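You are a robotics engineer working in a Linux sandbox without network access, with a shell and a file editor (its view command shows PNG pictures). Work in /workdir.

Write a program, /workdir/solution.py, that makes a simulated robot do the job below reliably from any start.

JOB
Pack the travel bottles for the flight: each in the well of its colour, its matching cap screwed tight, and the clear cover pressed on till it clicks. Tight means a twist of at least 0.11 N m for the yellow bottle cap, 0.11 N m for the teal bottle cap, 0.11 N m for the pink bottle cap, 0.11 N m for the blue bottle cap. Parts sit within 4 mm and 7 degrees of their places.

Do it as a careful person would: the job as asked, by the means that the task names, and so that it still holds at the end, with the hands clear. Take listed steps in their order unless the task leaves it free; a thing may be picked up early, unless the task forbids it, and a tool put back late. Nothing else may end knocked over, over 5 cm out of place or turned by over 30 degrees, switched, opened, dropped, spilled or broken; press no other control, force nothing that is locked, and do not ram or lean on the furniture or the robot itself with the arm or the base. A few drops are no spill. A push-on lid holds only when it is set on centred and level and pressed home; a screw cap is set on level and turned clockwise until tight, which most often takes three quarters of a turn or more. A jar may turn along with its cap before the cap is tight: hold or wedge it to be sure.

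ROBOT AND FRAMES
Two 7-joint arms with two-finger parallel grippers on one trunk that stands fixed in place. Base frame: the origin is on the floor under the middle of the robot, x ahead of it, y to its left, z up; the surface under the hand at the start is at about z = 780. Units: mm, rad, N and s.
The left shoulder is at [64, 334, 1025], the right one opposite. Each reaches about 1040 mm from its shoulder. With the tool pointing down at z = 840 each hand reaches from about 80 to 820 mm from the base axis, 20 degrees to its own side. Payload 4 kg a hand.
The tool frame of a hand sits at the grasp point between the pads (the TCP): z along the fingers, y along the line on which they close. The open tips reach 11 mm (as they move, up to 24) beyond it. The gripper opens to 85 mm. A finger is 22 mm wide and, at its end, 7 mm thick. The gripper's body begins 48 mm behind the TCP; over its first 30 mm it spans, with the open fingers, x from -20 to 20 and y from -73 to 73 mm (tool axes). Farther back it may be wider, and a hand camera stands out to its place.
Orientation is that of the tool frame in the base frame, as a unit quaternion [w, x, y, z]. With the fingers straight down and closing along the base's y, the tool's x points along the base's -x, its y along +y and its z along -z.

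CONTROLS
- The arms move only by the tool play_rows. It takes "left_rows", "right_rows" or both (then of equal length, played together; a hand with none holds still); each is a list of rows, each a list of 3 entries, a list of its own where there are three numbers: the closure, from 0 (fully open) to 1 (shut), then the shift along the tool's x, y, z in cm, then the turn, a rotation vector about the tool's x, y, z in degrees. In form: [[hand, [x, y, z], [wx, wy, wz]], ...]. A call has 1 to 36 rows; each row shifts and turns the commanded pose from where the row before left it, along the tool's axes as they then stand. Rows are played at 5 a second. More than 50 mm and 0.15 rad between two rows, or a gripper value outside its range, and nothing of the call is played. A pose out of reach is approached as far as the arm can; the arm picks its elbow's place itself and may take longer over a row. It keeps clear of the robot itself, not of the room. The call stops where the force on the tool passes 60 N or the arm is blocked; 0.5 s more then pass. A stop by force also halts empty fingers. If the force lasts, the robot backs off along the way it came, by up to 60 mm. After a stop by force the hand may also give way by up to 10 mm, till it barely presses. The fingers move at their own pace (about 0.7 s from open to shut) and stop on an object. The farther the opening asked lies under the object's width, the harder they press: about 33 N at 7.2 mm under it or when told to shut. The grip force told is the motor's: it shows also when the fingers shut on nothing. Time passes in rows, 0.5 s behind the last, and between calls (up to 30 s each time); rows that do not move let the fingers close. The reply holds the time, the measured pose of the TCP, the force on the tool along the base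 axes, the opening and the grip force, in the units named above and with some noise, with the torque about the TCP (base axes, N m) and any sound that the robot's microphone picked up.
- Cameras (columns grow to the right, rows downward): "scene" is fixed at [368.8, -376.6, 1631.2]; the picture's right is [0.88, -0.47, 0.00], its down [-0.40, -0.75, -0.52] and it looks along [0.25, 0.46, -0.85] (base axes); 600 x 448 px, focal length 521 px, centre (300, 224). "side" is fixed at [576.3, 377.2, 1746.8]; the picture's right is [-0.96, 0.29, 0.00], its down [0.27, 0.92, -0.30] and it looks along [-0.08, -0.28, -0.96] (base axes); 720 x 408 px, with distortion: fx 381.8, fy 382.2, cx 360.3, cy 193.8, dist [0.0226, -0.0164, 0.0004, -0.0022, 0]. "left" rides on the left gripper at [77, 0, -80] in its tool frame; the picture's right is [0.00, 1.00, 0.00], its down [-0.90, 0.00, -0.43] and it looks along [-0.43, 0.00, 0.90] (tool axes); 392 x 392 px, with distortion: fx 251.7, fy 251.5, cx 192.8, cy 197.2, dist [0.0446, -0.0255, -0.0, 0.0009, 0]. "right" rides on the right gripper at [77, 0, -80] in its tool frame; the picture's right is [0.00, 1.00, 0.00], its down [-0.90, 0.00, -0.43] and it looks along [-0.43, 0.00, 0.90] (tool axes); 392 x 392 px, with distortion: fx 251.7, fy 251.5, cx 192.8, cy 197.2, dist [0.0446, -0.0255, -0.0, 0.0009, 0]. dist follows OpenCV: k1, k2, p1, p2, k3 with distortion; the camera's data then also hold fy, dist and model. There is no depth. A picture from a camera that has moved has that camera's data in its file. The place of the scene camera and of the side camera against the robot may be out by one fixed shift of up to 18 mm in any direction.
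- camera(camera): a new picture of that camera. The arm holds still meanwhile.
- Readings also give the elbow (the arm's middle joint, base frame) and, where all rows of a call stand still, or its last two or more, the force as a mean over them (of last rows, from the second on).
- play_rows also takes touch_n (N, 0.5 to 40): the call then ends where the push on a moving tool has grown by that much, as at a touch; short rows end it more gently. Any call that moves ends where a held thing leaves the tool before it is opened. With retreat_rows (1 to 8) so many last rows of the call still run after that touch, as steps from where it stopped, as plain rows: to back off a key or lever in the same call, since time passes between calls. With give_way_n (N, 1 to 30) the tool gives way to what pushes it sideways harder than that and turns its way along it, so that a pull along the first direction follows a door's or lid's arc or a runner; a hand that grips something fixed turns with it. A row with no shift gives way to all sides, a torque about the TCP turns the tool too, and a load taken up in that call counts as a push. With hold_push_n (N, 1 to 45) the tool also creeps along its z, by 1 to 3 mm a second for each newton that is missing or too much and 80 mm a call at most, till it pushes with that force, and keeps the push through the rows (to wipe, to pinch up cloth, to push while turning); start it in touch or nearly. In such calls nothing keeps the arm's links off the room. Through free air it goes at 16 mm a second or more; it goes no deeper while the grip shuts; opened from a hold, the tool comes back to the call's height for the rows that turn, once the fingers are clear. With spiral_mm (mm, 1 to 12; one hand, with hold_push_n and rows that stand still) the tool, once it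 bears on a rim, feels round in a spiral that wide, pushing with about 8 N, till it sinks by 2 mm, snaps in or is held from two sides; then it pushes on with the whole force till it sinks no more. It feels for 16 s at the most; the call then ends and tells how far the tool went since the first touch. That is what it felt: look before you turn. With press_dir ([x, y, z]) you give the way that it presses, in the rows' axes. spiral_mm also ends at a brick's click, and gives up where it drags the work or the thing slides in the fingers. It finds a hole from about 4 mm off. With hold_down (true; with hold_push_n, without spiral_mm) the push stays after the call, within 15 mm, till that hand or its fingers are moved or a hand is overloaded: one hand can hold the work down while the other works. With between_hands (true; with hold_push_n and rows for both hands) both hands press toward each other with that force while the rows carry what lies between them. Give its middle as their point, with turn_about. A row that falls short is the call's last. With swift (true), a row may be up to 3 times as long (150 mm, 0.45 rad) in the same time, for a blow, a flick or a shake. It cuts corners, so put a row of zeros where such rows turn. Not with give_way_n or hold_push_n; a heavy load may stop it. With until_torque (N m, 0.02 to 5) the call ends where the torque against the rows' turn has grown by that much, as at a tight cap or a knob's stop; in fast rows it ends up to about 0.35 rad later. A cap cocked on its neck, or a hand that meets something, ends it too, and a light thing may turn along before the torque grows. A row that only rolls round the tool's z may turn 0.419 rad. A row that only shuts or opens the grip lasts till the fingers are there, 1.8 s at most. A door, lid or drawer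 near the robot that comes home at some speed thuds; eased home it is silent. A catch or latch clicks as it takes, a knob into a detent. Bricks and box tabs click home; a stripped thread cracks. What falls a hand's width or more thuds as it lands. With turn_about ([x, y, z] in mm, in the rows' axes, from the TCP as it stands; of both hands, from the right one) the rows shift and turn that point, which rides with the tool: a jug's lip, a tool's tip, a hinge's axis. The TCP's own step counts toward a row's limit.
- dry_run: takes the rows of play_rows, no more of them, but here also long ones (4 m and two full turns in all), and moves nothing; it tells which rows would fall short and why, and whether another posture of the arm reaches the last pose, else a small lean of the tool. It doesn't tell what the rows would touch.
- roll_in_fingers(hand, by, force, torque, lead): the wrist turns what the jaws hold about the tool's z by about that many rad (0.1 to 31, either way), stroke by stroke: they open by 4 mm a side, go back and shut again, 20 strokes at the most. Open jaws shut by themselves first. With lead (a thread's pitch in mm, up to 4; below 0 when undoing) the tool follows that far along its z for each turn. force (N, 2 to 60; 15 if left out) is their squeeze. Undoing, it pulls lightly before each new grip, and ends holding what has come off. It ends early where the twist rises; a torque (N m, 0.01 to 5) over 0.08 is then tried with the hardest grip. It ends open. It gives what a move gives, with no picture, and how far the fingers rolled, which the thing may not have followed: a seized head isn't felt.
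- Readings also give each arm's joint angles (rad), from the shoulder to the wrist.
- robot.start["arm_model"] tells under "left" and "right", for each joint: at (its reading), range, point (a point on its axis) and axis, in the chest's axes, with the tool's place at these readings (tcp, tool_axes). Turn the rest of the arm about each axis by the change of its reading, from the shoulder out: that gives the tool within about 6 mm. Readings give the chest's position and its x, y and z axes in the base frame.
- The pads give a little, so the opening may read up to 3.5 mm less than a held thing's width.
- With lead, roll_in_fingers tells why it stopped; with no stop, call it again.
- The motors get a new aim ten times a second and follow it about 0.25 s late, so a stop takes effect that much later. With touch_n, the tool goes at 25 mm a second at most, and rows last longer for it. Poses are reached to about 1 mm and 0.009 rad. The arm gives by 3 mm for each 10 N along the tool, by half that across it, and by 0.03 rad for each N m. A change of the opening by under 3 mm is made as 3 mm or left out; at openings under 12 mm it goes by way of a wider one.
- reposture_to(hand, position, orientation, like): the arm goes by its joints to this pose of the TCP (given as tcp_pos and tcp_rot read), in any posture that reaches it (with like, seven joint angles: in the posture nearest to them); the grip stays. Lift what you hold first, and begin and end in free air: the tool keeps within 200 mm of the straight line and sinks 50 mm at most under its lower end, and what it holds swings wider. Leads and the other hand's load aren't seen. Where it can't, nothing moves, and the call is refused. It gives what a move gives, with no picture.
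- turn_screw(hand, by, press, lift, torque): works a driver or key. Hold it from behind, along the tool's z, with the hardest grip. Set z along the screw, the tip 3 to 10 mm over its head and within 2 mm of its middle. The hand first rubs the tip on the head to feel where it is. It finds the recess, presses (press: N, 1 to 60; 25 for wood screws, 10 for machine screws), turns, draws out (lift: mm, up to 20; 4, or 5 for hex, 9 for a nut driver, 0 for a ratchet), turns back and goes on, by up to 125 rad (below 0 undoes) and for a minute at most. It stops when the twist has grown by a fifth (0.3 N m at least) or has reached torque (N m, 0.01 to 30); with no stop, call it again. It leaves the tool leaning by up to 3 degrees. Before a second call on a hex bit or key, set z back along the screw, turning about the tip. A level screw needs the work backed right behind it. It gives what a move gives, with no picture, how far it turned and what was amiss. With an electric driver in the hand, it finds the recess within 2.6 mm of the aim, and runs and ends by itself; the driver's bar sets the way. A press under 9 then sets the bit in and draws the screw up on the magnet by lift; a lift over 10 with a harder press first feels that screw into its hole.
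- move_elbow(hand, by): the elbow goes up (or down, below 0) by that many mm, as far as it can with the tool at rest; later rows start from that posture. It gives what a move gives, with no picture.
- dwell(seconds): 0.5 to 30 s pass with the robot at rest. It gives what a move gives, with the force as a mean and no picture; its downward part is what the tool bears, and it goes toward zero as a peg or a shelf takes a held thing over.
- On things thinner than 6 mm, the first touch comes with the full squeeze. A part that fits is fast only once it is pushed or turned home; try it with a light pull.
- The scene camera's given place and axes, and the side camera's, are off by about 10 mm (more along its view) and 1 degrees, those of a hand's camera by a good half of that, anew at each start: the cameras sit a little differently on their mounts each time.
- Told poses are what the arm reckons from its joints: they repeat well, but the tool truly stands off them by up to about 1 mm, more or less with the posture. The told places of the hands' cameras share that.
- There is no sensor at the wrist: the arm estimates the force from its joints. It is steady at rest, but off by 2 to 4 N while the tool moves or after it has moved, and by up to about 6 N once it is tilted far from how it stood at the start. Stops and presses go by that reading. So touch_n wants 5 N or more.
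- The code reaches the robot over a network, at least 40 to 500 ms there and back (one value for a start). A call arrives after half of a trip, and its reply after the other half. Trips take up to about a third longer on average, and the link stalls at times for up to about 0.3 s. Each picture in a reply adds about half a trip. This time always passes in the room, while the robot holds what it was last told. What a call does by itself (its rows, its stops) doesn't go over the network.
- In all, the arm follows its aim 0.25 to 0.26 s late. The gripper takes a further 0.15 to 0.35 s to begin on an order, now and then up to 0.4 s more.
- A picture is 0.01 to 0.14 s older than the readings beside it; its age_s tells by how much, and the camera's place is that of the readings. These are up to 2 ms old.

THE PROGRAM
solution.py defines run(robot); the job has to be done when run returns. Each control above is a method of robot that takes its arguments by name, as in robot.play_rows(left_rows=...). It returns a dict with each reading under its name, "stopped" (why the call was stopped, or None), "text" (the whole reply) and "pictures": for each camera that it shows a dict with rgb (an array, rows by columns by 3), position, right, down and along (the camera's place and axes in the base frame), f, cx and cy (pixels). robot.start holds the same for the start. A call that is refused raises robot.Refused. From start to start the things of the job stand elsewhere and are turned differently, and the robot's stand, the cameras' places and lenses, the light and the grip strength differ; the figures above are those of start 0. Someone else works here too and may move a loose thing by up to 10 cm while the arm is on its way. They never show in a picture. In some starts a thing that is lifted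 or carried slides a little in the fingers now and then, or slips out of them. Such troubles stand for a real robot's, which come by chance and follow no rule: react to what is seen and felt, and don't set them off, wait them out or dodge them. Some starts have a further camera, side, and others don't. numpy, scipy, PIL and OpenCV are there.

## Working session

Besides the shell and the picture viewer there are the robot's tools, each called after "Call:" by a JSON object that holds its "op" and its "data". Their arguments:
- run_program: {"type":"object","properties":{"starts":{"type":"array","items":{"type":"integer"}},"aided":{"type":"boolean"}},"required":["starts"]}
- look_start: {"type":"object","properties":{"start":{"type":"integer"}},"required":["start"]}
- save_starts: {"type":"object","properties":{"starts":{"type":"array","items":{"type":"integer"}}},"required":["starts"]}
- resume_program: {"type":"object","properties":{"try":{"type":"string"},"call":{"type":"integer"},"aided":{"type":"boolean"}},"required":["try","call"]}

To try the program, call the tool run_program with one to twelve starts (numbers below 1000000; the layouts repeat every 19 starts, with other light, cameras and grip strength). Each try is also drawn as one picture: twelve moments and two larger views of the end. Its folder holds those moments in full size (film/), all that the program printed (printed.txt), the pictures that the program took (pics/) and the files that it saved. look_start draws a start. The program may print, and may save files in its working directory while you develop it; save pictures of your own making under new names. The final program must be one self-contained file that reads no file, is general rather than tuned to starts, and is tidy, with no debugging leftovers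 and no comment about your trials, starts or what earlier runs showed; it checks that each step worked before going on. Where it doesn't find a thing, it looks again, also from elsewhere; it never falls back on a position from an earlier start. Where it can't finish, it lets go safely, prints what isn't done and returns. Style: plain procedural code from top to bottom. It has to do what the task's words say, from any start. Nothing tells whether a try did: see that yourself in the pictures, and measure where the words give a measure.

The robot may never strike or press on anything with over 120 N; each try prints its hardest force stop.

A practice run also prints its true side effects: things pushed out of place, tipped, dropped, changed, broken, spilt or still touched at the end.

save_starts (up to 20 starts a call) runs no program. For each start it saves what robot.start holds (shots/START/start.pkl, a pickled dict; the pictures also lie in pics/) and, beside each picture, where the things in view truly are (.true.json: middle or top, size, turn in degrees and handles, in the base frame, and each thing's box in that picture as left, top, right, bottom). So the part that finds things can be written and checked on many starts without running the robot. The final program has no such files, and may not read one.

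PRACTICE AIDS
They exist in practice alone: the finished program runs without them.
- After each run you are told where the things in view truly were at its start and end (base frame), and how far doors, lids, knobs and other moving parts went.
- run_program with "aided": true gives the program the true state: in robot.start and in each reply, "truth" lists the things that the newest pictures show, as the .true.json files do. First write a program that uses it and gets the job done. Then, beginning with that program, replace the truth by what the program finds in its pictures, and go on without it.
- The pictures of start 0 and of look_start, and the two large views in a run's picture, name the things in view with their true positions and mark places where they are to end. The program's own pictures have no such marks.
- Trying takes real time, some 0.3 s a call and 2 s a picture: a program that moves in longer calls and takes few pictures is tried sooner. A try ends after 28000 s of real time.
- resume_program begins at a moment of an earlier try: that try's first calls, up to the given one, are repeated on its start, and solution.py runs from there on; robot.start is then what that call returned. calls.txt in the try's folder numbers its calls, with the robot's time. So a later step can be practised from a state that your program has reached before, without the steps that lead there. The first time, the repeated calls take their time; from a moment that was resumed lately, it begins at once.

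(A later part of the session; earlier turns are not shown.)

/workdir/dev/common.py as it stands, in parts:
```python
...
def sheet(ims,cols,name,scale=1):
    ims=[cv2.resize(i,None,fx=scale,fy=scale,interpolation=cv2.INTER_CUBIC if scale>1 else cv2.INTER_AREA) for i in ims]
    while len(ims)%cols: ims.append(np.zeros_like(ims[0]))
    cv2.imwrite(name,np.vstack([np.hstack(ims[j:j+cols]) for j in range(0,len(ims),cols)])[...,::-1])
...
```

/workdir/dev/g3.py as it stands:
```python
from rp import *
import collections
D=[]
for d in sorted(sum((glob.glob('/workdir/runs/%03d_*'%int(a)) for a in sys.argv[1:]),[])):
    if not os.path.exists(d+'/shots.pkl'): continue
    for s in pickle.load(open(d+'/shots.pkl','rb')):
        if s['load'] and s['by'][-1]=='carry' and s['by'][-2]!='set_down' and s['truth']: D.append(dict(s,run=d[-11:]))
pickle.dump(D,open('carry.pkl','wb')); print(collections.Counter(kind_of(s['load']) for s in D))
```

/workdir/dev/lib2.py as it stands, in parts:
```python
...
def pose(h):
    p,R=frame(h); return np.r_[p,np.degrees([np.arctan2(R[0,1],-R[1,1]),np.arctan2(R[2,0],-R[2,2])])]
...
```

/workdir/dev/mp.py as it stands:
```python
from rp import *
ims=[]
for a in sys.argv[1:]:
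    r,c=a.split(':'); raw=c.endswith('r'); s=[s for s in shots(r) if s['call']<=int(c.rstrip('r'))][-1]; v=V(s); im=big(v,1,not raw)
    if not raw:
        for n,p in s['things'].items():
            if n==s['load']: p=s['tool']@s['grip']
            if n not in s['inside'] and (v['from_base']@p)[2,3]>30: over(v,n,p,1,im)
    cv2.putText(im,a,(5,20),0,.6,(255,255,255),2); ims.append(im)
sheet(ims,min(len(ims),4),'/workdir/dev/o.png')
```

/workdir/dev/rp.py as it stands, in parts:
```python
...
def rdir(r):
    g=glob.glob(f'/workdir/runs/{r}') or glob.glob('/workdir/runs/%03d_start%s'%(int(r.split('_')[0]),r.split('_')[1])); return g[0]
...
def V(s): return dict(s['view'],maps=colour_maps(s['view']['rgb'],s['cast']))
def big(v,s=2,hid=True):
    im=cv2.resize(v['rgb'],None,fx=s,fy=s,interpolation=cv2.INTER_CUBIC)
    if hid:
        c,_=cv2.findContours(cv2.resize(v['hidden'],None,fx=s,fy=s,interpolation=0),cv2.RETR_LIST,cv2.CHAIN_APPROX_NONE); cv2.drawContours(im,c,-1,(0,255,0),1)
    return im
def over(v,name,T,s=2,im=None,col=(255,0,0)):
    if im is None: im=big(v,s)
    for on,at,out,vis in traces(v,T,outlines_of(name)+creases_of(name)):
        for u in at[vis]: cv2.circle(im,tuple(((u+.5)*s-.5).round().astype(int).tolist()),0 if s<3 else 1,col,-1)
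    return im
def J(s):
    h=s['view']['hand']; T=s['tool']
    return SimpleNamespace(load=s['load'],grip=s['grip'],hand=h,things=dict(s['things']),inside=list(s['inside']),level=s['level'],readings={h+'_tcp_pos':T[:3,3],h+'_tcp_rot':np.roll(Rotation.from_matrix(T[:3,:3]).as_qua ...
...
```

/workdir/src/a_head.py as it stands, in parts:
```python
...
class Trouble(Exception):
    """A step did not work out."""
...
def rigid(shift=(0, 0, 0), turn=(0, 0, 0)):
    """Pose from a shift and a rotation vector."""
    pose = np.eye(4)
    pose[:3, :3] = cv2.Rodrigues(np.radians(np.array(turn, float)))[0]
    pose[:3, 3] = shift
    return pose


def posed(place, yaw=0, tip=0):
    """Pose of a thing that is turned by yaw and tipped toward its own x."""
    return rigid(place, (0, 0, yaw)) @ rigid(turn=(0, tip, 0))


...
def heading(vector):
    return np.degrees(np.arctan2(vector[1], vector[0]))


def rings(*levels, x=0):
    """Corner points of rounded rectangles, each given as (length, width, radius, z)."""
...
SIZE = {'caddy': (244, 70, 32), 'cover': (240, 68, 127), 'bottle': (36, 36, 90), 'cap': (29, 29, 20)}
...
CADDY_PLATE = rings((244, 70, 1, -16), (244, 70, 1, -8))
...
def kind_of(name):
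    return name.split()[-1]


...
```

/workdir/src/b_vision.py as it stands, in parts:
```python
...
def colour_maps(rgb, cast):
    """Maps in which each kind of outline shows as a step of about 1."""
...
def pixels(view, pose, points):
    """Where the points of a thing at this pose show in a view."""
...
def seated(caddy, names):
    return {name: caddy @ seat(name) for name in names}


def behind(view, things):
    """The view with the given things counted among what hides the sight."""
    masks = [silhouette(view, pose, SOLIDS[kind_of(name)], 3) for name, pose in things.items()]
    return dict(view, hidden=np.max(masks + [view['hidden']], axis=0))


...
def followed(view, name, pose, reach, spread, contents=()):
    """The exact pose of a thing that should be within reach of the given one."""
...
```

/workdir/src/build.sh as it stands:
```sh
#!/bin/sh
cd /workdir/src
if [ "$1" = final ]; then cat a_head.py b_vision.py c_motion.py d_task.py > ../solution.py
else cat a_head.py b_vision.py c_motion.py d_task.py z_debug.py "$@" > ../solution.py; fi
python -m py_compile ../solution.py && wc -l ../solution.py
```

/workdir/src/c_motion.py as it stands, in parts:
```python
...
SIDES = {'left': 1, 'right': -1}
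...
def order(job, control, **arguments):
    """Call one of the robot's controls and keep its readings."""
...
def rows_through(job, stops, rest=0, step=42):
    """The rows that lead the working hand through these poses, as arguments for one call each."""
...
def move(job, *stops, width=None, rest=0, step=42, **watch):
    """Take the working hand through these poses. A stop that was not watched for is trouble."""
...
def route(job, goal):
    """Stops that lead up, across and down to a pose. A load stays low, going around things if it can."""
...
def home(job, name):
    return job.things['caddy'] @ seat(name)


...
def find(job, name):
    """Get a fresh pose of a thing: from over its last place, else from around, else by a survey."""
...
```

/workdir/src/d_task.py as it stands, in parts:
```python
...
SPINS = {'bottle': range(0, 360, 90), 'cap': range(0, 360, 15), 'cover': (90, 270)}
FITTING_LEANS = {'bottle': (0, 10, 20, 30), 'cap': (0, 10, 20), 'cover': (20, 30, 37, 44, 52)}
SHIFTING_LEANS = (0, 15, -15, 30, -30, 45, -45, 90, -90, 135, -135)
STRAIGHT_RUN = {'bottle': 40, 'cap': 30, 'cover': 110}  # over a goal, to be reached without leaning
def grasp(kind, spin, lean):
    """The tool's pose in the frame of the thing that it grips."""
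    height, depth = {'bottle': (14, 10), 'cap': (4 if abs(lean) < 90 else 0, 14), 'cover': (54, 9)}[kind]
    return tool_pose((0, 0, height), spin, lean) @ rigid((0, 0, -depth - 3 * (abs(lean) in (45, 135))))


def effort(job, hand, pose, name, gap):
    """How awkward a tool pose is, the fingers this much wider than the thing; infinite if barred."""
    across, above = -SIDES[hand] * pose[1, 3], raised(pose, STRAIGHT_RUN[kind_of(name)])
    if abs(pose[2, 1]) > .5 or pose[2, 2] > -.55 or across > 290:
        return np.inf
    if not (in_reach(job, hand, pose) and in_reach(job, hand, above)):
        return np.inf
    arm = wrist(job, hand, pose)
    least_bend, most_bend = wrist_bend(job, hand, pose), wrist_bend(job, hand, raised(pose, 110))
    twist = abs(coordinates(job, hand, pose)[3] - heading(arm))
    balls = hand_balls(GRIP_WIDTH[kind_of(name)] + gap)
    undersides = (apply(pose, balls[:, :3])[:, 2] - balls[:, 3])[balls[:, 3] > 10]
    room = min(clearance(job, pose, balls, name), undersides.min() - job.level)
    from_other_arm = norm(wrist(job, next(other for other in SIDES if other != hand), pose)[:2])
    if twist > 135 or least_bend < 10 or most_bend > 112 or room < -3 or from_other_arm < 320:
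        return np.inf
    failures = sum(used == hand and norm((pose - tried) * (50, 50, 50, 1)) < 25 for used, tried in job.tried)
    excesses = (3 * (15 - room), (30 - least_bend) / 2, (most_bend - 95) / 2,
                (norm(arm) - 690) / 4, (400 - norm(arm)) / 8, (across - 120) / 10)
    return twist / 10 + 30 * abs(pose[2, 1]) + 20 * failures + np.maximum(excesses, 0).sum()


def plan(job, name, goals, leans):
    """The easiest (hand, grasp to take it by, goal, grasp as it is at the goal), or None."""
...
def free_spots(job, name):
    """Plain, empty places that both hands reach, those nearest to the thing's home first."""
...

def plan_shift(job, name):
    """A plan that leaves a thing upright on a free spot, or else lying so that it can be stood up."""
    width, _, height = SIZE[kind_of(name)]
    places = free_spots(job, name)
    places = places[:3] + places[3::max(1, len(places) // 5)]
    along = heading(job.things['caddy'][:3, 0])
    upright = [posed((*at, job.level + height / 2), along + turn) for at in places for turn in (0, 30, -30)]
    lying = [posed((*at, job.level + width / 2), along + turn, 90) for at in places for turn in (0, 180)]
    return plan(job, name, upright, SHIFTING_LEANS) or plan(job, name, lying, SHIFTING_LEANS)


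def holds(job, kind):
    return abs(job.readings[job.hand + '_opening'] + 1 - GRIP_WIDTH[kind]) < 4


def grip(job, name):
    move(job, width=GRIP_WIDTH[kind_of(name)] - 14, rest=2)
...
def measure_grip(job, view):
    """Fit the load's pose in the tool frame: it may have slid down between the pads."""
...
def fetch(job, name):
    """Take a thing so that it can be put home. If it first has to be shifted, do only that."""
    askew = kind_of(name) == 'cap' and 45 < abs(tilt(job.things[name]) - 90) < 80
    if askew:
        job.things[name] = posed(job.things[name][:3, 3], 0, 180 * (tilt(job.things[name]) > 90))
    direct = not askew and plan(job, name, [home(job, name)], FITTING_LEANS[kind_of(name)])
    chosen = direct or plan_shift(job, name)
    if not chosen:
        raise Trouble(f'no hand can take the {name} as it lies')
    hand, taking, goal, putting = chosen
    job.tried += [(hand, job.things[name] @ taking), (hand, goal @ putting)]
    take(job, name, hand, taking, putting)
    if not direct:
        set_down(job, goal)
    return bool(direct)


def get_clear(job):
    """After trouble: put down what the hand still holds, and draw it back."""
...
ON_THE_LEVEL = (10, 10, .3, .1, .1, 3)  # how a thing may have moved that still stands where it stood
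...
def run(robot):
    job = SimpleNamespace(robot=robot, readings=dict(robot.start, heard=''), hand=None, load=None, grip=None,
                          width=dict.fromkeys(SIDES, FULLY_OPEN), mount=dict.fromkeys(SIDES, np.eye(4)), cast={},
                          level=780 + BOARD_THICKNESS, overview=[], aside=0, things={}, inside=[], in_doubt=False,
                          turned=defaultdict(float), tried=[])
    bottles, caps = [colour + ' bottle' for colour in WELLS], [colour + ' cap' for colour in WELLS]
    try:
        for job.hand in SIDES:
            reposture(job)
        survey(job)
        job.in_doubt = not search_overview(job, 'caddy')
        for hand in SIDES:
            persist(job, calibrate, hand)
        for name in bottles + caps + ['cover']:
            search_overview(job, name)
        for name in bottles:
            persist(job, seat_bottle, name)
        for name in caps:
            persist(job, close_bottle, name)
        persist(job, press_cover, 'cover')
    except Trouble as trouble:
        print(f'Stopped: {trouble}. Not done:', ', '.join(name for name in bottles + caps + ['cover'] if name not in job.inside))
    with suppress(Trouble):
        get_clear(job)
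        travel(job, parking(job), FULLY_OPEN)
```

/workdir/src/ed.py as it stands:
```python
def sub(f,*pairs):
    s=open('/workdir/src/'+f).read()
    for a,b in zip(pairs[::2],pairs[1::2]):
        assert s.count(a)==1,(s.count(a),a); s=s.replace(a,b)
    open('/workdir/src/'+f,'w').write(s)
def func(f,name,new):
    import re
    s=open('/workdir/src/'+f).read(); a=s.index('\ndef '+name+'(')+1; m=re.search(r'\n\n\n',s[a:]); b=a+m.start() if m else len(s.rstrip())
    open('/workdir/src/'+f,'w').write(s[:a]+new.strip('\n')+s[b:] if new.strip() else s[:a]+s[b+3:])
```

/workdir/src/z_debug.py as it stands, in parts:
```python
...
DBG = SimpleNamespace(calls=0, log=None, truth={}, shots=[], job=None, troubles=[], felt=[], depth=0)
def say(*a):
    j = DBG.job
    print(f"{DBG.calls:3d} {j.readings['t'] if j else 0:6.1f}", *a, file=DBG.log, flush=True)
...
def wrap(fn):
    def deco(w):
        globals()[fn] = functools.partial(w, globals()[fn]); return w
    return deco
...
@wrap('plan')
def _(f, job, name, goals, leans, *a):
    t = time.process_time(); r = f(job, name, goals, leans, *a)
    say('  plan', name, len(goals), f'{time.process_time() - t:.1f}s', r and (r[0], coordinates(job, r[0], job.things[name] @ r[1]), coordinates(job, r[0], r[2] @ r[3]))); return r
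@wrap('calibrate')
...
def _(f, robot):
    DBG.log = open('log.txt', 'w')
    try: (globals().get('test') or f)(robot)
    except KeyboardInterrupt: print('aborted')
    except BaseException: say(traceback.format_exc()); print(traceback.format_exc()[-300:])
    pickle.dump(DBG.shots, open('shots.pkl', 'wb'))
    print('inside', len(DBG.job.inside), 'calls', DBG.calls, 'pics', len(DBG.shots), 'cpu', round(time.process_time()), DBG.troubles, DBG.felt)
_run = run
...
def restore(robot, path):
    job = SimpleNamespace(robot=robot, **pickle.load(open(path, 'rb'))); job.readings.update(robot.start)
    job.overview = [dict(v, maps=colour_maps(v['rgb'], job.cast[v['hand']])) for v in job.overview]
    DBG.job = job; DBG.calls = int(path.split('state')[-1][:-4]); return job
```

```bash
cd /workdir/src; python - <<'E'
from ed import *
sub('d_task.py',"SHIFTING_LEANS = (0, 15, -15, 30, -30, 45, -45, 90, -90, 135, -135)","SHIFTING_LEANS = (0, 15, -15, 30, -30, 45, -45, 70, -70, 90, -90, 110, -110, 135, -135, 160, -160, 180)")
E
cd ../dev; grep -h -E "plan cover|grip cover" -A1 ../runs/023_*/log.txt | grep -E "plan cover|grip cover|follow caddy" | sed -E 's/ +/ /g; s/array//g' | awk '/plan/{printf "\n%s", substr($0,index($0,"("),70)} /grip/{s=$0; sub(/.*shift/,"",s); sub(/turn[^]]*]/,"",s); sub(/ \[[0-9 ]{3}[^]]*\] tilt.*ERR/," E",s); printf " |%s", substr(s,1,44)} /follow caddy/{s=$0; sub(/.*caddy/,"",s); sub(/\[.*ERR/,"E",s); printf " |%s", substr(s,1,26)}'; echo; cat > p2.py <<'E'
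from rp import *
import glob
def load(r,k=-1):
    f=sorted(glob.glob(rdir(r)+'/state*.pkl'),key=lambda p:int(p.split('state')[-1][:-4]))[k]
    job=SimpleNamespace(**pickle.load(open(f,'rb'))); job.overview=[dict(v,maps=colour_maps(v['rgb'],job.cast[v['hand']])) for v in job.overview]; job.tried=[]; return job
def steps(job,name,pose):
    job.things[name]=pose; job.tried=[]
    for n in range(5):
        if plan(job,name,[home(job,name)],FITTING_LEANS[kind_of(name)]): return str(n)
        c=plan_shift(job,name)
        if not c: return 'X' if n==0 else 'x'
        job.tried+=[(c[0],job.things[name]@c[1]),(c[0],c[2]@c[3])]
        job.things[name]=c[2]
    return 'L'
if __name__=='__main__':
    job=load(sys.argv[1]); name=sys.argv[2]; tip=float(sys.argv[3]); yaws=eval(sys.argv[4]); kind=kind_of(name)
    job.things={'caddy':job.things['caddy']}; job.inside=[n for n in job.inside if kind=='cover' or (kind=='cap' and 'bottle' in n)]
    print(job.things['caddy'][:3,3]); job.things[name]=rigid((0,0,0)); fs=free_spots(job,name); import rp; rp.free_spots=lambda *a:fs
    for x in range(880,330,-90):
        print(x,' '.join(''.join(steps(job,name,posed((x,y,job.level+SIZE[kind][1 if tip==90 else 2]/2),yaw)@rigid(turn=(tip,0,0))) for yaw in yaws) for y in range(540,-541,-135)),flush=True)
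E
time python p2.py 23_208 "yellow bottle" 90 "range(0,360,45)";python p2.py 23_208 "yellow bottle" 0 "(0,45)";  python p2.py 23_208 "cover" 0 "(90,60,120,0)"; python p2.py 23_208 "cover" 90 "(90,60,120,270,240,300)"
```

```text
('left', ([792.8, 126.1, 912.9, -0.5, -36.9, 0.3]), ([ 694.5, -154. ,  | [-0.5 0.2 2.7]  0.76 E [-1.3 -1. -2. ] T0 y | 0.45 E [ 0.3 -0.2 -0.8] T
('left', ([742.3, 270.8, 915.4, -0.1, -19.8, -0.1]), ([642.5, -9.7, 92 | [ 0.1 -0.8 -0.3]  0.38 E [0.2 0.2 1.2] T0 y | 0.52 E [ 1.4 0.5 -1.7] T0
('left', ([696.5, 228.1, 914.5, 0.1, -19.7, 0.1]), ([592.5, -51.2, 922 | [ 0.3 -0.4 0.2]  0.65 E [0.8 0.6 0.7] T0 y- | 0.57 E [ 1.4 0.3 -0.7] T0
('left', ([776.2, 225. , 916.7, 0.5, -20.5, 0.1]), ([675.2, -58.5, 921 | [ 0.9 -0.7 0.4]  0.71 E [2.8 2.1 1.9] T0 y- | 0.57 E [ 4.3 1.5 -1.3] T0
('left', ([693. , 169.9, 913.8, 0.1, -19.8, 0.1]), ([ 592.9, -109.4, 9 | [-0.5 0.5 1.3]  0.73 E [ 0.4 -0.7 -0.5] T0  | 0.53 E [ 1.9 0.2 -1.6] T0
('left', ([754.1, 271.9, 915.3, -0.6, -19.9, 0.1]), ([652. , -8.2, 922 | [-0.3 -0.5 0.3]  0.73 E [-0.1 -0.1 0.2] T0  | 0.54 E [ 0.7 0.7 -0.2] T0
('left', ([768.9, 177.8, 914. , -1.3, -29.9, 0.3]), ([ 664.9, -101.3,  | [-1. 0.2 0.4]  0.48 E [-0. 0.2 0.2] T1 y-92 | 0.52 E [ 1.4 -0.2 -0.5] T
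('left', ([791.4, 169.5, 913.3, -0.1, -29.6, 0.2]), ([ 691.6, -109.2,  | [-1.1 0.7 1.5]  0.48 E [ 0.1 -0.1 -1.9] T0  | 0.42 E [ 1.6 0.1 -1.6] T0
('left', ([666.6, 324.8, 915.3, 1.3, -20. , 0.1]), ([573.2, 40.9, 922. | [-0.9 0.4 1. ]  0.73 E [ 0.3 -0.7 -0.3] T1  | 0.62 E [ 1.7 -0.9 -0.4] T
('left', ([741.2, 120.2, 914.9, 0. , -29.9, 0. ]), ([ 639.6, -160.8, 9 | [ 0.4 -0.4 1.1]  0.53 E [-0.1 0.5 -0.4] T0  | 0.52 E [ 1.4 0. -1.6] T0 
('left', ([693. , 270.2, 915.4, 0.1, -19.9, -0. ]), ([594.7, -13.3, 92
('left', ([677.6, 269.7, 912.6, -1.5, -51.9, -0. ]), ([591.2, -11.5, 9 | [-2.4 0.5 3.4]  0.34 E [ 1.1 -1. -2.5] T0 y | 0.36 E [ 0.8 -0.1 1.8] T0
[ 695.8 -109.2  803.4]
880 XX22XX11 X2X2X121 X2X2X121 X22XX111 X222X111 XX22X111 X2X2X121 X2X2X121 X22XX11X
790 X222X111 X222X111 X222X111 X222X111 X222X111 X222X111 X222X111 X222X111 X222X111
700 12222111 12221111 12221111 12221111 XXXXXXXX XXXXXXXX 122X2X11 12221111 22221111
610 12222111 12221111 12221111 12221111 12221111 12221111 12221111 12221111 22221111
520 11221111 11221121 12211121 11211111 11211111 11211111 11221121 12211121 12211111
430 11221122 11111122 11111221 11111221 11211212 11111122 11111122 11111221 12211221
340 11111122 11111122 11111222 11111221 11111212 11111122 11111222 11111221 11111221
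[ 695.8 -109.2  803.4]
880 01 00 01 01 11 01 01 00 01
790 00 00 00 00 00 00 00 00 00
700 00 00 00 00 00 00 00 00 00
610 00 00 00 00 00 00 00 00 00
520 00 00 00 00 00 00 00 00 00
430 00 00 00 00 00 00 00 00 00
340 00 00 00 00 00 00 00 00 00
[ 695.8 -109.2  803.4]
880 000X 000X 000X 000X 000X 000X 000X 000X 000X
790 000X 000X 000X 000X 000X 000X 000X 000X 000X
700 0000 0000 0000 0000 0000 0000 0000 0000 0000
610 0000 0000 0000 0000 0000 0000 0000 0000 0000
520 0000 0000 0000 0000 0000 0000 0000 0000 0000
430 0010 0000 1000 0000 0000 0000 0000 0000 0000
340 0010 1110 1010 0000 0000 0000 1000 1100 0000
[ 695.8 -109.2  803.4]
880 XXX101 XXXX01 XXXX10 XXX110 XXXX11 XXXX11 XXXX11 XXXX10 XXX110
790 XXX101 XXX101 XXX110 XXX010 XXXXXX XXXXXX XXXXX1 XXX110 XXX110
700 XXX101 XXX101 XXX010 XXX010 XXX10X XXX0XX XXX0X1 XXX110 XXX110
610 XXX101 XXX100 XXX100 XXX000 XXX000 XXX000 XXX100 XXX100 XXX110
520 XXX00X XXXX0X XXXXX0 XXX1X0 XXX011 XXX10X XXXX0X XXXXX0 XXX0X0
430 00XX0X 000XXX 000XXX 000XX0 X000XX 000X0X 000XXX 000XXX 0X0XX0
340 000X0X 000XXX 000XXX 000XX0 0000XX 000X0X 000XXX 000XXX 000XX0
real	0m44.295s
user	0m44.300s
sys	0m0.123s
```

```bash
cd /workdir/dev; python g3.py 19 20 23; cat > c2.py <<'E'
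from rp import *
D=[s for s in pickle.load(open('carry.pkl','rb')) if s['load']=='cover']
ims=[]
for s in D[-10],D[-7]:
    v=V(s); vb=behind(v,{'cover':s['tool']@s['grip']}); cad=followed(vb,'caddy',s['things']['caddy'],12,ON_THE_LEVEL,s['inside'])
    im=big(v,5,False); over(behind(vb,seated(cad,s['inside'])),'caddy',cad,5,im); c=pixels(v,cad,(0,0,0))*5; r=int(c[1]); ims.append(im[max(r-240,0):r+200,180:1780])
sheet(ims,1,'/workdir/dev/o.png')
E
python c2.py
```

```text
Counter({'bottle': 87, 'cap': 76, 'cover': 21})
```

View /workdir/dev/o.png

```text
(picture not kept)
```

```bash
cd /workdir/dev; cat > g5.py <<'E'
import rp
from rp import *
np.set_printoptions(precision=2)
D=pickle.load(open('carry.pkl','rb'))
P={'old':CADDY_PLATE}
for w,z in (60,5),(62,6): P[w,z]=rings((244, 70, 1, -16), (244, 70, 1, -8),(172+w,w,6,z))
P['lo']=rings((244, 70, 1, -14), (244, 70, 1, -8),(232,60,6,5))
for kind in 'cover','cap','bottle':
    R={}
    for s in [s for s in D if kind_of(s['load'])==kind][-40:]:
        v=V(s); j=J(s); measure_grip(j,v); p=s['tool']@j.grip; n=s['load']
        L=p[:3,3]-s['truth'][n]['centre']; vb=behind(v,{n:p})
        for k in P:
            rp.CADDY_PLATE=P[k]
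            cad=followed(vb,'caddy',s['things']['caddy'],12,ON_THE_LEVEL,s['inside']); e=cad[:3,3]-s['truth']['caddy']['centre']
            R.setdefault(k,[]).append(np.r_[e,(L-e)[:2]])
    for k,r in R.items(): r=np.array(r); print(kind,k,len(r),r.mean(0),r.std(0),abs(r).max(0)[3:])
E
python g5.py
```

```text
cover old 21 [ 1.3   0.13 -1.02 -0.88 -0.21] [0.86 0.76 0.86 0.66 0.55] [1.65 1.25]
cover (60, 5) 21 [ 1.16  0.15 -1.05 -0.74 -0.23] [1.01 0.75 0.85 0.91 0.58] [2.33 1.27]
cover (62, 6) 21 [ 1.15  0.15 -1.1  -0.73 -0.23] [1.07 0.76 0.87 1.02 0.59] [2.97 1.37]
cover lo 21 [ 0.79  0.17 -1.05 -0.36 -0.25] [0.98 0.75 0.85 0.8  0.57] [2.25 1.29]
cap old 40 [ 0.92  0.11 -0.93 -0.52 -0.04] [1.1  0.87 0.74 0.52 0.58] [1.56 1.46]
cap (60, 5) 40 [ 0.92  0.1  -0.94 -0.52 -0.04] [1.1  0.86 0.74 0.52 0.57] [1.55 1.22]
cap (62, 6) 40 [ 0.93  0.12 -0.97 -0.53 -0.06] [1.1  0.86 0.75 0.52 0.57] [1.56 1.36]
cap lo 40 [ 0.99  0.1  -0.94 -0.59 -0.04] [1.07 0.86 0.74 0.51 0.57] [1.58 1.22]
bottle old 40 [ 0.43 -0.2  -0.92 -0.36  0.15] [0.94 0.84 0.31 0.69 0.84] [1.52 1.95]
bottle (60, 5) 40 [ 0.44 -0.2  -0.92 -0.37  0.15] [0.94 0.84 0.31 0.69 0.84] [1.54 1.94]
bottle (62, 6) 40 [ 0.46 -0.2  -0.93 -0.38  0.15] [0.94 0.84 0.32 0.7  0.84] [1.67 1.94]
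bottle lo 40 [ 0.45 -0.2  -0.92 -0.38  0.15] [0.93 0.84 0.31 0.69 0.84] [1.55 1.94]
```

```bash
cd /workdir/src; python - <<'E'
from ed import *
sub('d_task.py',", 135, -135, 160, -160, 180)",", 135, -135)","(20, 30, 37, 44, 52)","(20, 30, 37, 44)",
"""    failures = sum(used == hand and norm((pose - tried) * (50, 50, 50, 1)) < 25 for used, tried in job.tried)
    excesses = (3 * (15 - room), (30 - least_bend) / 2, (most_bend - 95) / 2,
""","""    failures = sum(used == hand and norm((pose - tried) * (50, 50, 50, 1)) < 25 for used, tried in job.tried)
    excesses = (3 * (15 - room), (30 - least_bend) / 2, (most_bend - 95) / 2, 25 * (failures - 1),
""","30 * abs(pose[2, 1]) + 20 * failures + np","100 * abs(pose[2, 1]) + np",
"plan(job, name, [home(job, name)], FITT","plan(job, name, job.things[name], [home(job, name)], FITT")
func('d_task.py','plan','''
def plan(job, name, start, goals, leans):
    """The easiest (hand, grasp to take it by, goal, grasp as it is at the goal), or None."""
    kind, options = kind_of(name), []
    rolls = [rigid(turn=(roll, 0, 0)) for roll in ((0, 14, -14) if kind == 'bottle' else (0,))]
    for hand, lean in product(SIDES, leans):
        grasps = [grasp(kind, spin, lean) for spin in SPINS[kind]]
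        rolled = [one @ roll for one in grasps for roll in rolls]
        taking = [effort(job, hand, start @ one, name, 20) for one in rolled]
        for goal in goals if min(taking) < np.inf else []:
            putting = [effort(job, hand, goal @ one, name, 9) for one in grasps]
            cost = min(taking) + min(putting) + abs(lean) / 4 + norm((goal - start)[:3, 3]) / 30
            options.append((cost, hand, rolled[np.argmin(taking)], goal, grasps[np.argmin(putting)]))
    best = min(options, key=lambda option: option[0], default=[np.inf])
    return best[1:] if best[0] < np.inf else None
''')
func('d_task.py','plan_shift','''
def plan_shift(job, name):
    """A plan that leaves a thing upright on a free spot, or else lying so that it can be stood up."""
    _, width, height = SIZE[kind_of(name)]
    places = free_spots(job, name)
    places = places[:3] + places[3::max(1, len(places) // 5)]
    along = heading(job.things['caddy'][:3, 0])
    upright = [posed((*at, job.level + height / 2), along + turn) for at in places for turn in (0, 30, -30)]
    standing_up = plan(job, name, job.things[name], upright, SHIFTING_LEANS)
    if standing_up:
        return standing_up
    tipped = rigid(turn=(90, 0, 0) if name == 'cover' else (0, 90, 0))
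    lying = [posed((*at, job.level + width / 2), along + turn) @ tipped for at in places for turn in (0, 180)]
    lying = [pose for pose in lying if plan(job, name, pose, upright[::4], (45, -45))]
    return plan(job, name, job.things[name], lying, SHIFTING_LEANS)
''')
func('d_task.py','persist','''
def persist(job, step, subjects):
    """Repeat a step till it is done for all subjects; one that keeps failing waits for the others.

    After trouble, get clear and see where the caddy is.
    """
    pending, job.tried, attempts = list(subjects), [], defaultdict(int)
    last = Trouble('a thing could not be brought within reach')
    while pending:
        subject = min(pending, key=lambda one: attempts[one] // 5)
        attempts[subject] += 1
        if attempts[subject] > 15:
            raise last
        try:
            if job.in_doubt:
                get_clear(job)
                find(job, 'caddy')
                job.in_doubt = False
            if step(job, subject):
                pending.remove(subject)
        except Trouble as trouble:
            last, job.in_doubt = trouble, True
''')
sub('d_task.py',"""        for hand in SIDES:
            persist(job, calibrate, hand)
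""","""        persist(job, calibrate, SIDES)
""","""        for name in bottles:
            persist(job, seat_bottle, name)
        for name in caps:
            persist(job, close_bottle, name)
        persist(job, press_cover, 'cover')
""","""        persist(job, seat_bottle, bottles)
        persist(job, close_bottle, caps)
        persist(job, press_cover, ['cover'])
""","""    pending, job.tried, attempts = list(subjects), [], defaultdict(int)""","""    pending, attempts = list(subjects), defaultdict(int)""",
"for used, tried in job.tried)","for used, tried in job.tried[name])","job.tried += [","job.tried[name] += [","tried=[])","tried=defaultdict(list))")
sub('z_debug.py',"def _(f, job, name, goals, leans, *a):\n    t = time.process_time(); r = f(job, name, goals, leans, *a)\n    say(","def _(f, job, name, start, goals, leans, *a):\n    t = time.process_time(); r = f(job, name, start, goals, leans, *a)\n    if leans == (45, -45): return r\n    say(",
"job.readings.update(robot.start)","job.readings.update(robot.start); job.tried = defaultdict(list)")
E
cd ../dev; sed -i 's/job.tried=\[\]/job.tried=defaultdict(list)/g; s/plan(job,name,\[home/plan(job,name,job.things[name],[home/; s/job.tried+=/job.tried[name]+=/; s/range(880,330,-90)/(880,800,620,460,350)/; s/range(540,-541,-135)/(500,250,-330,-500)/' p2.py
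(python p2.py 23_208 "yellow bottle" 90 "range(0,360,45)"; python p2.py 23_208 "cover" 90 "(90,60,120,270,240,300)" ) > a.txt & (timeout 500 python p2.py 23_208 "teal cap" 90 "(0,90,180,270)"; timeout 200 python p2.py 23_208 "teal cap" 180 "(0,)") > b.txt; wait; cat a.txt b.txt
cd ../src; cat > t_drop.py <<'E'
MAX_TROUBLES = 30
DBG.dropped = set(); DBG.rng = None
@wrap('travel')
def _(f, job, goal, width=None):
    if DBG.rng is None: DBG.rng = np.random.default_rng(int(job.robot.start['pictures']['left']['rgb'].sum()))
    if job.load and job.load not in DBG.dropped and DBG.rng.random() < .8:
        DBG.dropped.add(job.load)
        rows = rows_through(job, route(job, goal))[0][job.hand + '_rows']
        k = DBG.rng.integers(1, min(len(rows), 12) + 1); rows = rows[:k + 2]
        for r in rows[k - 1:]: r[0] -= 20 / 85
        order(job, 'play_rows', **{job.hand + '_rows': rows}); move(job, rest=3)
        say('DROP', job.load, k); DBG.troubles.append('D'); e = Trouble('within reach'); raise e
    return f(job, goal, width)
E
./build.sh t_drop.py
```

```text
[ 695.8 -109.2  803.4]
880 X222X111 X222X111 X222X111 X222X111
800 12222111 22221111 12221111 22221111
620 11221111 12211111 12221111 12211111
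460 11111111 11111121 11211121 11111111
350 11111122 11111221 11111121 11111221
[ 695.8 -109.2  803.4]
880 XXX101 XXX110 XXX110 XXX110
800 XXX101 XXX110 XXX110 XXX110
620 111101 111110 111100 111110
460 101101 111110 111111 110110
350 000101 000111 000111 000110
[ 695.8 -109.2  803.4]
880 1221 2211 2221 2211
800 1221 1211 1211 2211
620 1211 1211 1211 1211
460 1111 1112 1212 1111
350 1111 1112 1112 1111
[ 695.8 -109.2  803.4]
880 2 2 2 2
800 2 2 2 2
620 2 2 2 2
460 2 2 2 2
350 2 2 2 2
1171 ../solution.py
```

Call:
{"op": "run_program", "data": {"starts": [212,214,216,221,222], "aided": true}}

```text
start 212: the program ran to its end; ended at 1059 s after 616 calls; force stops 0; side effects: tb pink cap is still touched; picture: runs/024_start212/film.png
truly, at the start (base frame, mm): bottle caddy middle [695.0, -110.0, 805.0], turned -90.0 degrees; yellow travel bottle middle [755.0, -410.0, 834.0], turned -90.0 degrees; teal travel bottle middle [645.0, -320.0, 834.0], turned -90.0 degrees; pink travel bottle middle [492.0, -379.0, 798.0], turned -20.0 degrees; blue travel bottle middle [755.0, -320.0, 834.0], turned -90.0 degrees; yellow bottle cap middle [550.0, 141.0, 795.0], turned 179.0 degrees; teal bottle cap middle [625.0, 220.0, 799.0], turned -90.0 degrees; pink bottle cap middle [597.0, 309.0, 799.0], turned 112.0 degrees; blue bottle cap middle [547.0, 211.0, 795.0], turned -89.0 degrees; clear caddy cover middle [795.0, 170.0, 852.0], turned -90.0 degrees; grey felt board middle [725.0, -110.0, 784.0], turned -90.0 degrees
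truly, at the end (base frame, mm): bottle caddy middle [693.0, -110.0, 805.0], turned -90.0 degrees; yellow travel bottle middle [693.0, -26.0, 842.0], turned -94.0 degrees; teal travel bottle middle [693.0, -82.0, 842.0], turned -4.0 degrees; pink travel bottle middle [695.0, -137.0, 842.0], turned -90.0 degrees; blue travel bottle middle [695.0, -193.0, 842.0], turned 0.0 degrees; yellow bottle cap middle [693.0, -26.0, 880.0], turned -159.0 degrees; teal bottle cap middle [693.0, -82.0, 880.0], turned -111.0 degrees; pink bottle cap middle [612.0, -159.0, 1509.0], turned -22.0 degrees; blue bottle cap middle [547.0, 211.0, 795.0], turned -90.0 degrees; clear caddy cover middle [795.0, 170.0, 852.0], turned -90.0 degrees
truly, parts that move: iron heat dial turns from 0 (shut) to 270 (open) degrees: 0 at the start, 0 to 0 on the way, 0 at the end; left hasp turns from 0 (shut) to 100 (open) degrees: 100 at the start, 100 to 100 on the way, 100 at the end
aborted
inside 6 calls 594 pics 96 cpu 78 ['D', 'D', 'D', '251:ped in row 25 (right hand): the held thi', 'D', 'D', '504:ped in row 7 (left hand): the held thing', 'D', '552:sture_to was refused: it found no way th', '554:sture_to was refused: it found no way th', '556:sture_to was refused: it found no way th', '558:sture_to was refused: it found no way th', '560:sture_to was refused: it found no way th', '562:sture_to was refused: it found no way th', '564:sture_to was refused: it found no way th', '566:sture_to was refused: it found no way th', '568:sture_to was refused: it found no way th', '570:sture_to was refused: it found no way th', '572:sture_to was refused: it found no way th', '574:sture_to was refused: it found no way th', '576:sture_to was refused: it found no way th', '578:sture_to was refused: it found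 no way th', '580:sture_to was refused: it found no way th', '582:sture_to was refused: it found no way th', '584:sture_to was refused: it found no way th', '586:sture_to was refused: it found no way th', '588:sture_to was refused: it found no way th', '590:sture_to was refused: it found no way th', '592:sture_to was refused: it found no way th', '594:sture_to was refused: it found no way th'] []

start 214: the program ran to its end; ended at 1725 s after 1122 calls; force stops 0; side effects: tb pink cap is still touched; picture: runs/024_start214/film.png
truly, at the start (base frame, mm): bottle caddy middle [645.0, -160.0, 805.0], turned -90.0 degrees; yellow travel bottle middle [436.0, -454.0, 798.0], turned 9.0 degrees; teal travel bottle middle [439.0, -385.0, 798.0], turned -161.0 degrees; pink travel bottle middle [595.0, -460.0, 834.0], turned -90.0 degrees; blue travel bottle middle [705.0, -370.0, 834.0], turned -90.0 degrees; yellow bottle cap middle [498.0, -112.0, 795.0], turned -169.0 degrees; teal bottle cap middle [501.0, 211.0, 796.0], turned -90.0 degrees; pink bottle cap middle [498.0, 97.0, 795.0], turned 62.0 degrees; blue bottle cap middle [565.0, 100.0, 799.0], turned -90.0 degrees; clear caddy cover middle [745.0, 120.0, 852.0], turned -90.0 degrees; grey felt board middle [675.0, -160.0, 784.0], turned -90.0 degrees
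truly, at the end (base frame, mm): 
truly, parts that move: iron heat dial turns from 0 (shut) to 270 (open) degrees: 0 at the start, 0 to 0 on the way, 0 at the end
aborted
inside 5 calls 1122 pics 170 cpu 134 ['D', 'D', 'D', '248:and can take the pink bottle as it lies', '255:and can take the pink bottle as it lies', '262:and can take the pink bottle as it lies', '269:and can take the pink bottle as it lies', 'D', '354:and can take the yellow cap as it lies', '361:and can take the yellow cap as it lies', '398:hand met something on its way down to th', 'D', 'D', '543:pink cap does not go down to its place', '578:pink cap does not go down to its place', '613:pink cap does not go down to its place', '648:pink cap does not go down to its place', 'D', '712:blue cap does not go down to its place', '747:blue cap does not go down to its place', '782:blue cap does not go down to its place', '817:blue cap does not go down to its place', '877:yellow cap does not go down to its place', '912:yellow cap does not go down to its place', '947:yellow cap does not go down to its place', '982:yellow cap does not go down to its place', '1017:pink cap does not go down to its place', '1052:pink cap does not go down to its place', '1087:pink cap does not go down to its place', '1122:pink cap does not go down to its place'] []

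start 216: the program ran to its end; ended at 2317 s after 1330 calls; force stops 0; side effects: tb pink cap is still touched; picture: runs/024_start216/film.png
truly, at the start (base frame, mm): bottle caddy middle [645.0, -110.0, 805.0], turned -90.0 degrees; yellow travel bottle middle [705.0, -410.0, 834.0], turned -90.0 degrees; teal travel bottle middle [595.0, -320.0, 834.0], turned -90.0 degrees; pink travel bottle middle [595.0, -410.0, 834.0], turned -90.0 degrees; blue travel bottle middle [439.0, -384.0, 798.0], turned -158.0 degrees; yellow bottle cap middle [500.0, -65.0, 795.0], turned 99.0 degrees; teal bottle cap middle [498.0, 121.0, 795.0], turned -143.0 degrees; pink bottle cap middle [497.0, 250.0, 795.0], turned -90.0 degrees; blue bottle cap middle [609.0, 302.0, 799.0], turned 2.0 degrees; clear caddy cover middle [745.0, 170.0, 852.0], turned -90.0 degrees
truly, at the end (base frame, mm): 
truly, parts that move: iron heat dial turns from 0 (shut) to 270 (open) degrees: 0 at the start, 0 to 0 on the way, 0 at the end
aborted
inside 6 calls 1330 pics 180 cpu 125 ['D', 'D', 'D', 'D', 'D', '372:teal cap does not go down to its place', '407:teal cap does not go down to its place', '442:teal cap does not go down to its place', '479:teal cap does not go down to its place', 'D', '559:pink cap does not go down to its place', '594:pink cap does not go down to its place', '629:pink cap does not go down to its place', 'D', '783:teal cap does not go down to its place', '822:teal cap does not go down to its place', '859:teal cap does not go down to its place', '894:teal cap does not go down to its place', '929:teal cap does not go down to its place', '964:pink cap does not go down to its place', '999:pink cap does not go down to its place', '1034:pink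 cap does not go down to its place', '1071:pink cap does not go down to its place', '1110:pink cap does not go down to its place', '1147:teal cap does not go down to its place', '1182:teal cap does not go down to its place', '1219:teal cap does not go down to its place', '1256:teal cap does not go down to its place', '1293:teal cap does not go down to its place', '1330:pink cap does not go down to its place'] []

start 221: the program ran to its end; ended at 1843 s after 1211 calls; force stops 0; side effects: tb yellow cap is still touched; picture: runs/024_start221/film.png
truly, at the start (base frame, mm): bottle caddy middle [695.0, -10.0, 805.0], turned -90.0 degrees; yellow travel bottle middle [755.0, -310.0, 834.0], turned -90.0 degrees; teal travel bottle middle [488.0, -296.0, 798.0], turned 81.0 degrees; pink travel bottle middle [645.0, -310.0, 834.0], turned -90.0 degrees; blue travel bottle middle [755.0, -220.0, 834.0], turned -90.0 degrees; yellow bottle cap middle [625.0, 180.0, 799.0], turned -90.0 degrees; teal bottle cap middle [548.0, 372.0, 795.0], turned 83.0 degrees; pink bottle cap middle [548.0, -9.0, 795.0], turned 121.0 degrees; blue bottle cap middle [664.0, 396.0, 799.0], turned 165.0 degrees; clear caddy cover middle [795.0, 270.0, 852.0], turned -90.0 degrees; left hasp middle [544.0, -740.0, 873.0], turned to 100.0 degrees (shut 0.0, open 100.0)
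truly, at the end (base frame, mm): 
truly, parts that move: left hasp turns from 0 (shut) to 100 (open) degrees: 100 at the start, 100 to 100 on the way, 100 at the end; iron heat dial turns from 0 (shut) to 270 (open) degrees: 0 at the start, 0 to 0 on the way, 0 at the end
aborted
inside 6 calls 1211 pics 179 cpu 134 ['78:ped in row 3 (right hand): the held thin', 'D', '112:hand met something on its way down to th', '126:hand met something on its way down to th', 'D', 'D', 'D', 'D', '391:and can take the yellow cap as it lies', '398:and can take the yellow cap as it lies', '405:and can take the yellow cap as it lies', '412:and can take the yellow cap as it lies', 'D', 'D', '630:blue cap does not go down to its place', '665:blue cap does not go down to its place', '702:blue cap does not go down to its place', '777:yellow cap does not go down to its place', '814:yellow cap does not go down to its place', '849:yellow cap does not go down to its place', '884:blue cap does not go down to its place', '919:blue cap does not go down to its place', '954:blue cap does not go down to its place', '991:blue cap does not go down to its place', '1030:blue cap does not go down to its place', '1065:yellow cap does not go down to its place', '1100:yellow cap does not go down to its place', '1137:yellow cap does not go down to its place', '1174:yellow cap does not go down to its place', '1211:yellow cap does not go down to its place'] []

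start 222: the program ran to its end; ended at 1812 s after 896 calls; force stops 0; side effects: none; picture: runs/024_start222/film.png
truly, at the start (base frame, mm): bottle caddy middle [599.0, -53.0, 805.0], turned -90.0 degrees; yellow travel bottle middle [659.0, -353.0, 834.0], turned -90.0 degrees; teal travel bottle middle [393.0, -37.0, 798.0], turned 4.0 degrees; pink travel bottle middle [391.0, -325.0, 798.0], turned 3.0 degrees; blue travel bottle middle [659.0, -263.0, 834.0], turned -90.0 degrees; yellow bottle cap middle [481.0, 356.0, 799.0], turned -162.0 degrees; teal bottle cap middle [529.0, 277.0, 799.0], turned -90.0 degrees; pink bottle cap middle [589.0, 207.0, 799.0], turned -90.0 degrees; blue bottle cap middle [519.0, 207.0, 799.0], turned -90.0 degrees; clear caddy cover middle [699.0, 227.0, 852.0], turned -90.0 degrees; grey felt board middle [629.0, -53.0, 784.0], turned -90.0 degrees
truly, at the end (base frame, mm): bottle caddy middle [603.0, -50.0, 805.0], turned -91.0 degrees; yellow travel bottle middle [605.0, 34.0, 842.0], turned -95.0 degrees; teal travel bottle middle [603.0, -22.0, 842.0], turned -95.0 degrees; pink travel bottle middle [602.0, -78.0, 842.0], turned -5.0 degrees; blue travel bottle middle [601.0, -134.0, 842.0], turned 175.0 degrees; yellow bottle cap middle [605.0, 34.0, 880.0], turned -178.0 degrees; teal bottle cap middle [603.0, -22.0, 880.0], turned 62.0 degrees; pink bottle cap middle [602.0, -78.0, 880.0], turned 5.0 degrees; blue bottle cap middle [601.0, -134.0, 880.0], turned -15.0 degrees; clear caddy cover middle [603.0, -50.0, 861.0], turned 89.0 degrees; iron heat dial middle [745.0, -585.0, 865.0], turned to 0.0 degrees (shut 0.0, open 270.0); iron middle [730.0, -585.0, 862.0], turned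 0.0 degrees; silicone iron rest middle [730.0, -585.0, 783.0], turned 0.0 degrees; denim shorts middle [750.0, 591.0, 783.0], its own corners (two of the hem, then the upper outer ends) [[460.0, 401.0, 782.0], [1040.0, 401.0, 782.0], [938.0, 769.0, 783.0], [563.0, 769.0, 786.0]], the middle of its top edge [750.0, 769.0, 782.0], 100% lying open
truly, parts that move: iron heat dial turns from 0 (shut) to 270 (open) degrees: 0 at the start, 0 to 0 on the way, 0 at the end
inside 9 calls 896 pics 150 cpu 123 ['D', 'D', 'D', 'D', '284:ped in row 4 (right hand): the held thin', 'D', 'D', 'D', 'D', '706:ped in row 8 (left hand): the held thing', '724:cover does not show where it should', '739:cover does not show where it should', '751:cover does not show where it should', '763:cover does not show where it should', '777:cover does not show where it should', '793:cover does not show where it should', '810:hand met something on its way down to th', '828:hand met something on its way down to th', '842:cover does not show where it should'] ['881cover']
```

```bash
cd /workdir/dev; sed -i "s/round(time.process_time()), DBG.troubles, DBG.felt)/round(time.process_time()), [t for k, t in enumerate(DBG.troubles) if t != 'D' and t[4:] not in [u[4:] for u in DBG.troubles[:k]]], len(DBG.troubles), DBG.felt)/" ../src/z_debug.py; ./lg 24_216 335 372 | cut -c1-150; ./lg 24_214 505 530 | grep see| cut -c1-150; ./lg 24_221 595 615 | grep see | cut -c1-150;  python mp.py 24_216:352r 24_216:357r 24_214:523r 24_221:610r 24_214:248 24_214:354 24_221:391 24_221:111
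```

```text
340 see caddy 0.65 [643.8 -109.7 803.3] tilt 0.1 yaw -90.2 ERR [-1.2 0.3 -1.7] T0 y-90.0
340 STEP teal cap
345 see teal cap 0.74 [495. 168.4 792.1] tilt 24.0 yaw -130.7 ERR [-3. 47.4 -2.9] T22 y-143.0
348 see teal cap 0.97 [493.1 165.6 794.4] tilt 0.0 yaw -1.4 ERR [-4.9 44.6 -0.6] T22 y-143.0
348 plan teal cap 1 0.1s ('right', ([493.1, 165.6, 812.4, 43.6, -0. , 0. ]), ([644. , -81.7, 902.8, -0.2, 0.1, -0. ]))
354 follow teal cap 0.81 [-1.5 0.2 -2.9] [491.5 165.9 791.5] tilt 0.1 yaw -1.4 ERR [-6.5 44.9 -3.5] T22 y-143.0
360 grip teal cap shift [-0.8 -1.3 2.1] turn [0. -0. -0.] 0.94 [617.8 -80.9 914.6] tilt 0.4 yaw -90.2 ERR [0.8 1.1 1.6] T179 y40.0
360 follow caddy 0.48 [0.1 0.4 0. ] [643.9 -109.3 803.3] tilt 0.1 yaw -90.0 ERR [-1.1 0.7 -1.7] T0 y-90.0
360 follow mouth 1.00 [0.2 1.5 0. ] [644.1 -79.9 840.3] tilt 0.1 yaw -90.0
360 neck [0.2 1.5 0. ] 1.00 [644.2 -79.8 840.3] tilt 0.1 yaw -90.0 ERR [-1.8 1.2 -1.7] T0 y180.0
372 TROUBLE the teal cap does not go down to its place
511 see caddy 0.57 [645.6 -158.8 804.7] tilt 0.0 yaw -90.3 ERR [0.6 0.2 -0.3] T0 y-90.0
516 see pink cap 0.83 [417.6 138.8 794.3] tilt 0.0 yaw 0.7 ERR [-80.4 41.8 -0.7] T23 y62.0
519 see pink cap 0.94 [418.2 139.5 793.2] tilt 0.0 yaw 1.8 ERR [-79.8 42.5 -1.8] T23 y62.0
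606 see blue cap 0.98 [495.3 85.1 793.1] tilt 0.2 yaw -90.0 ERR [-0.7 0.1 3.1] T180 y-120.0
```

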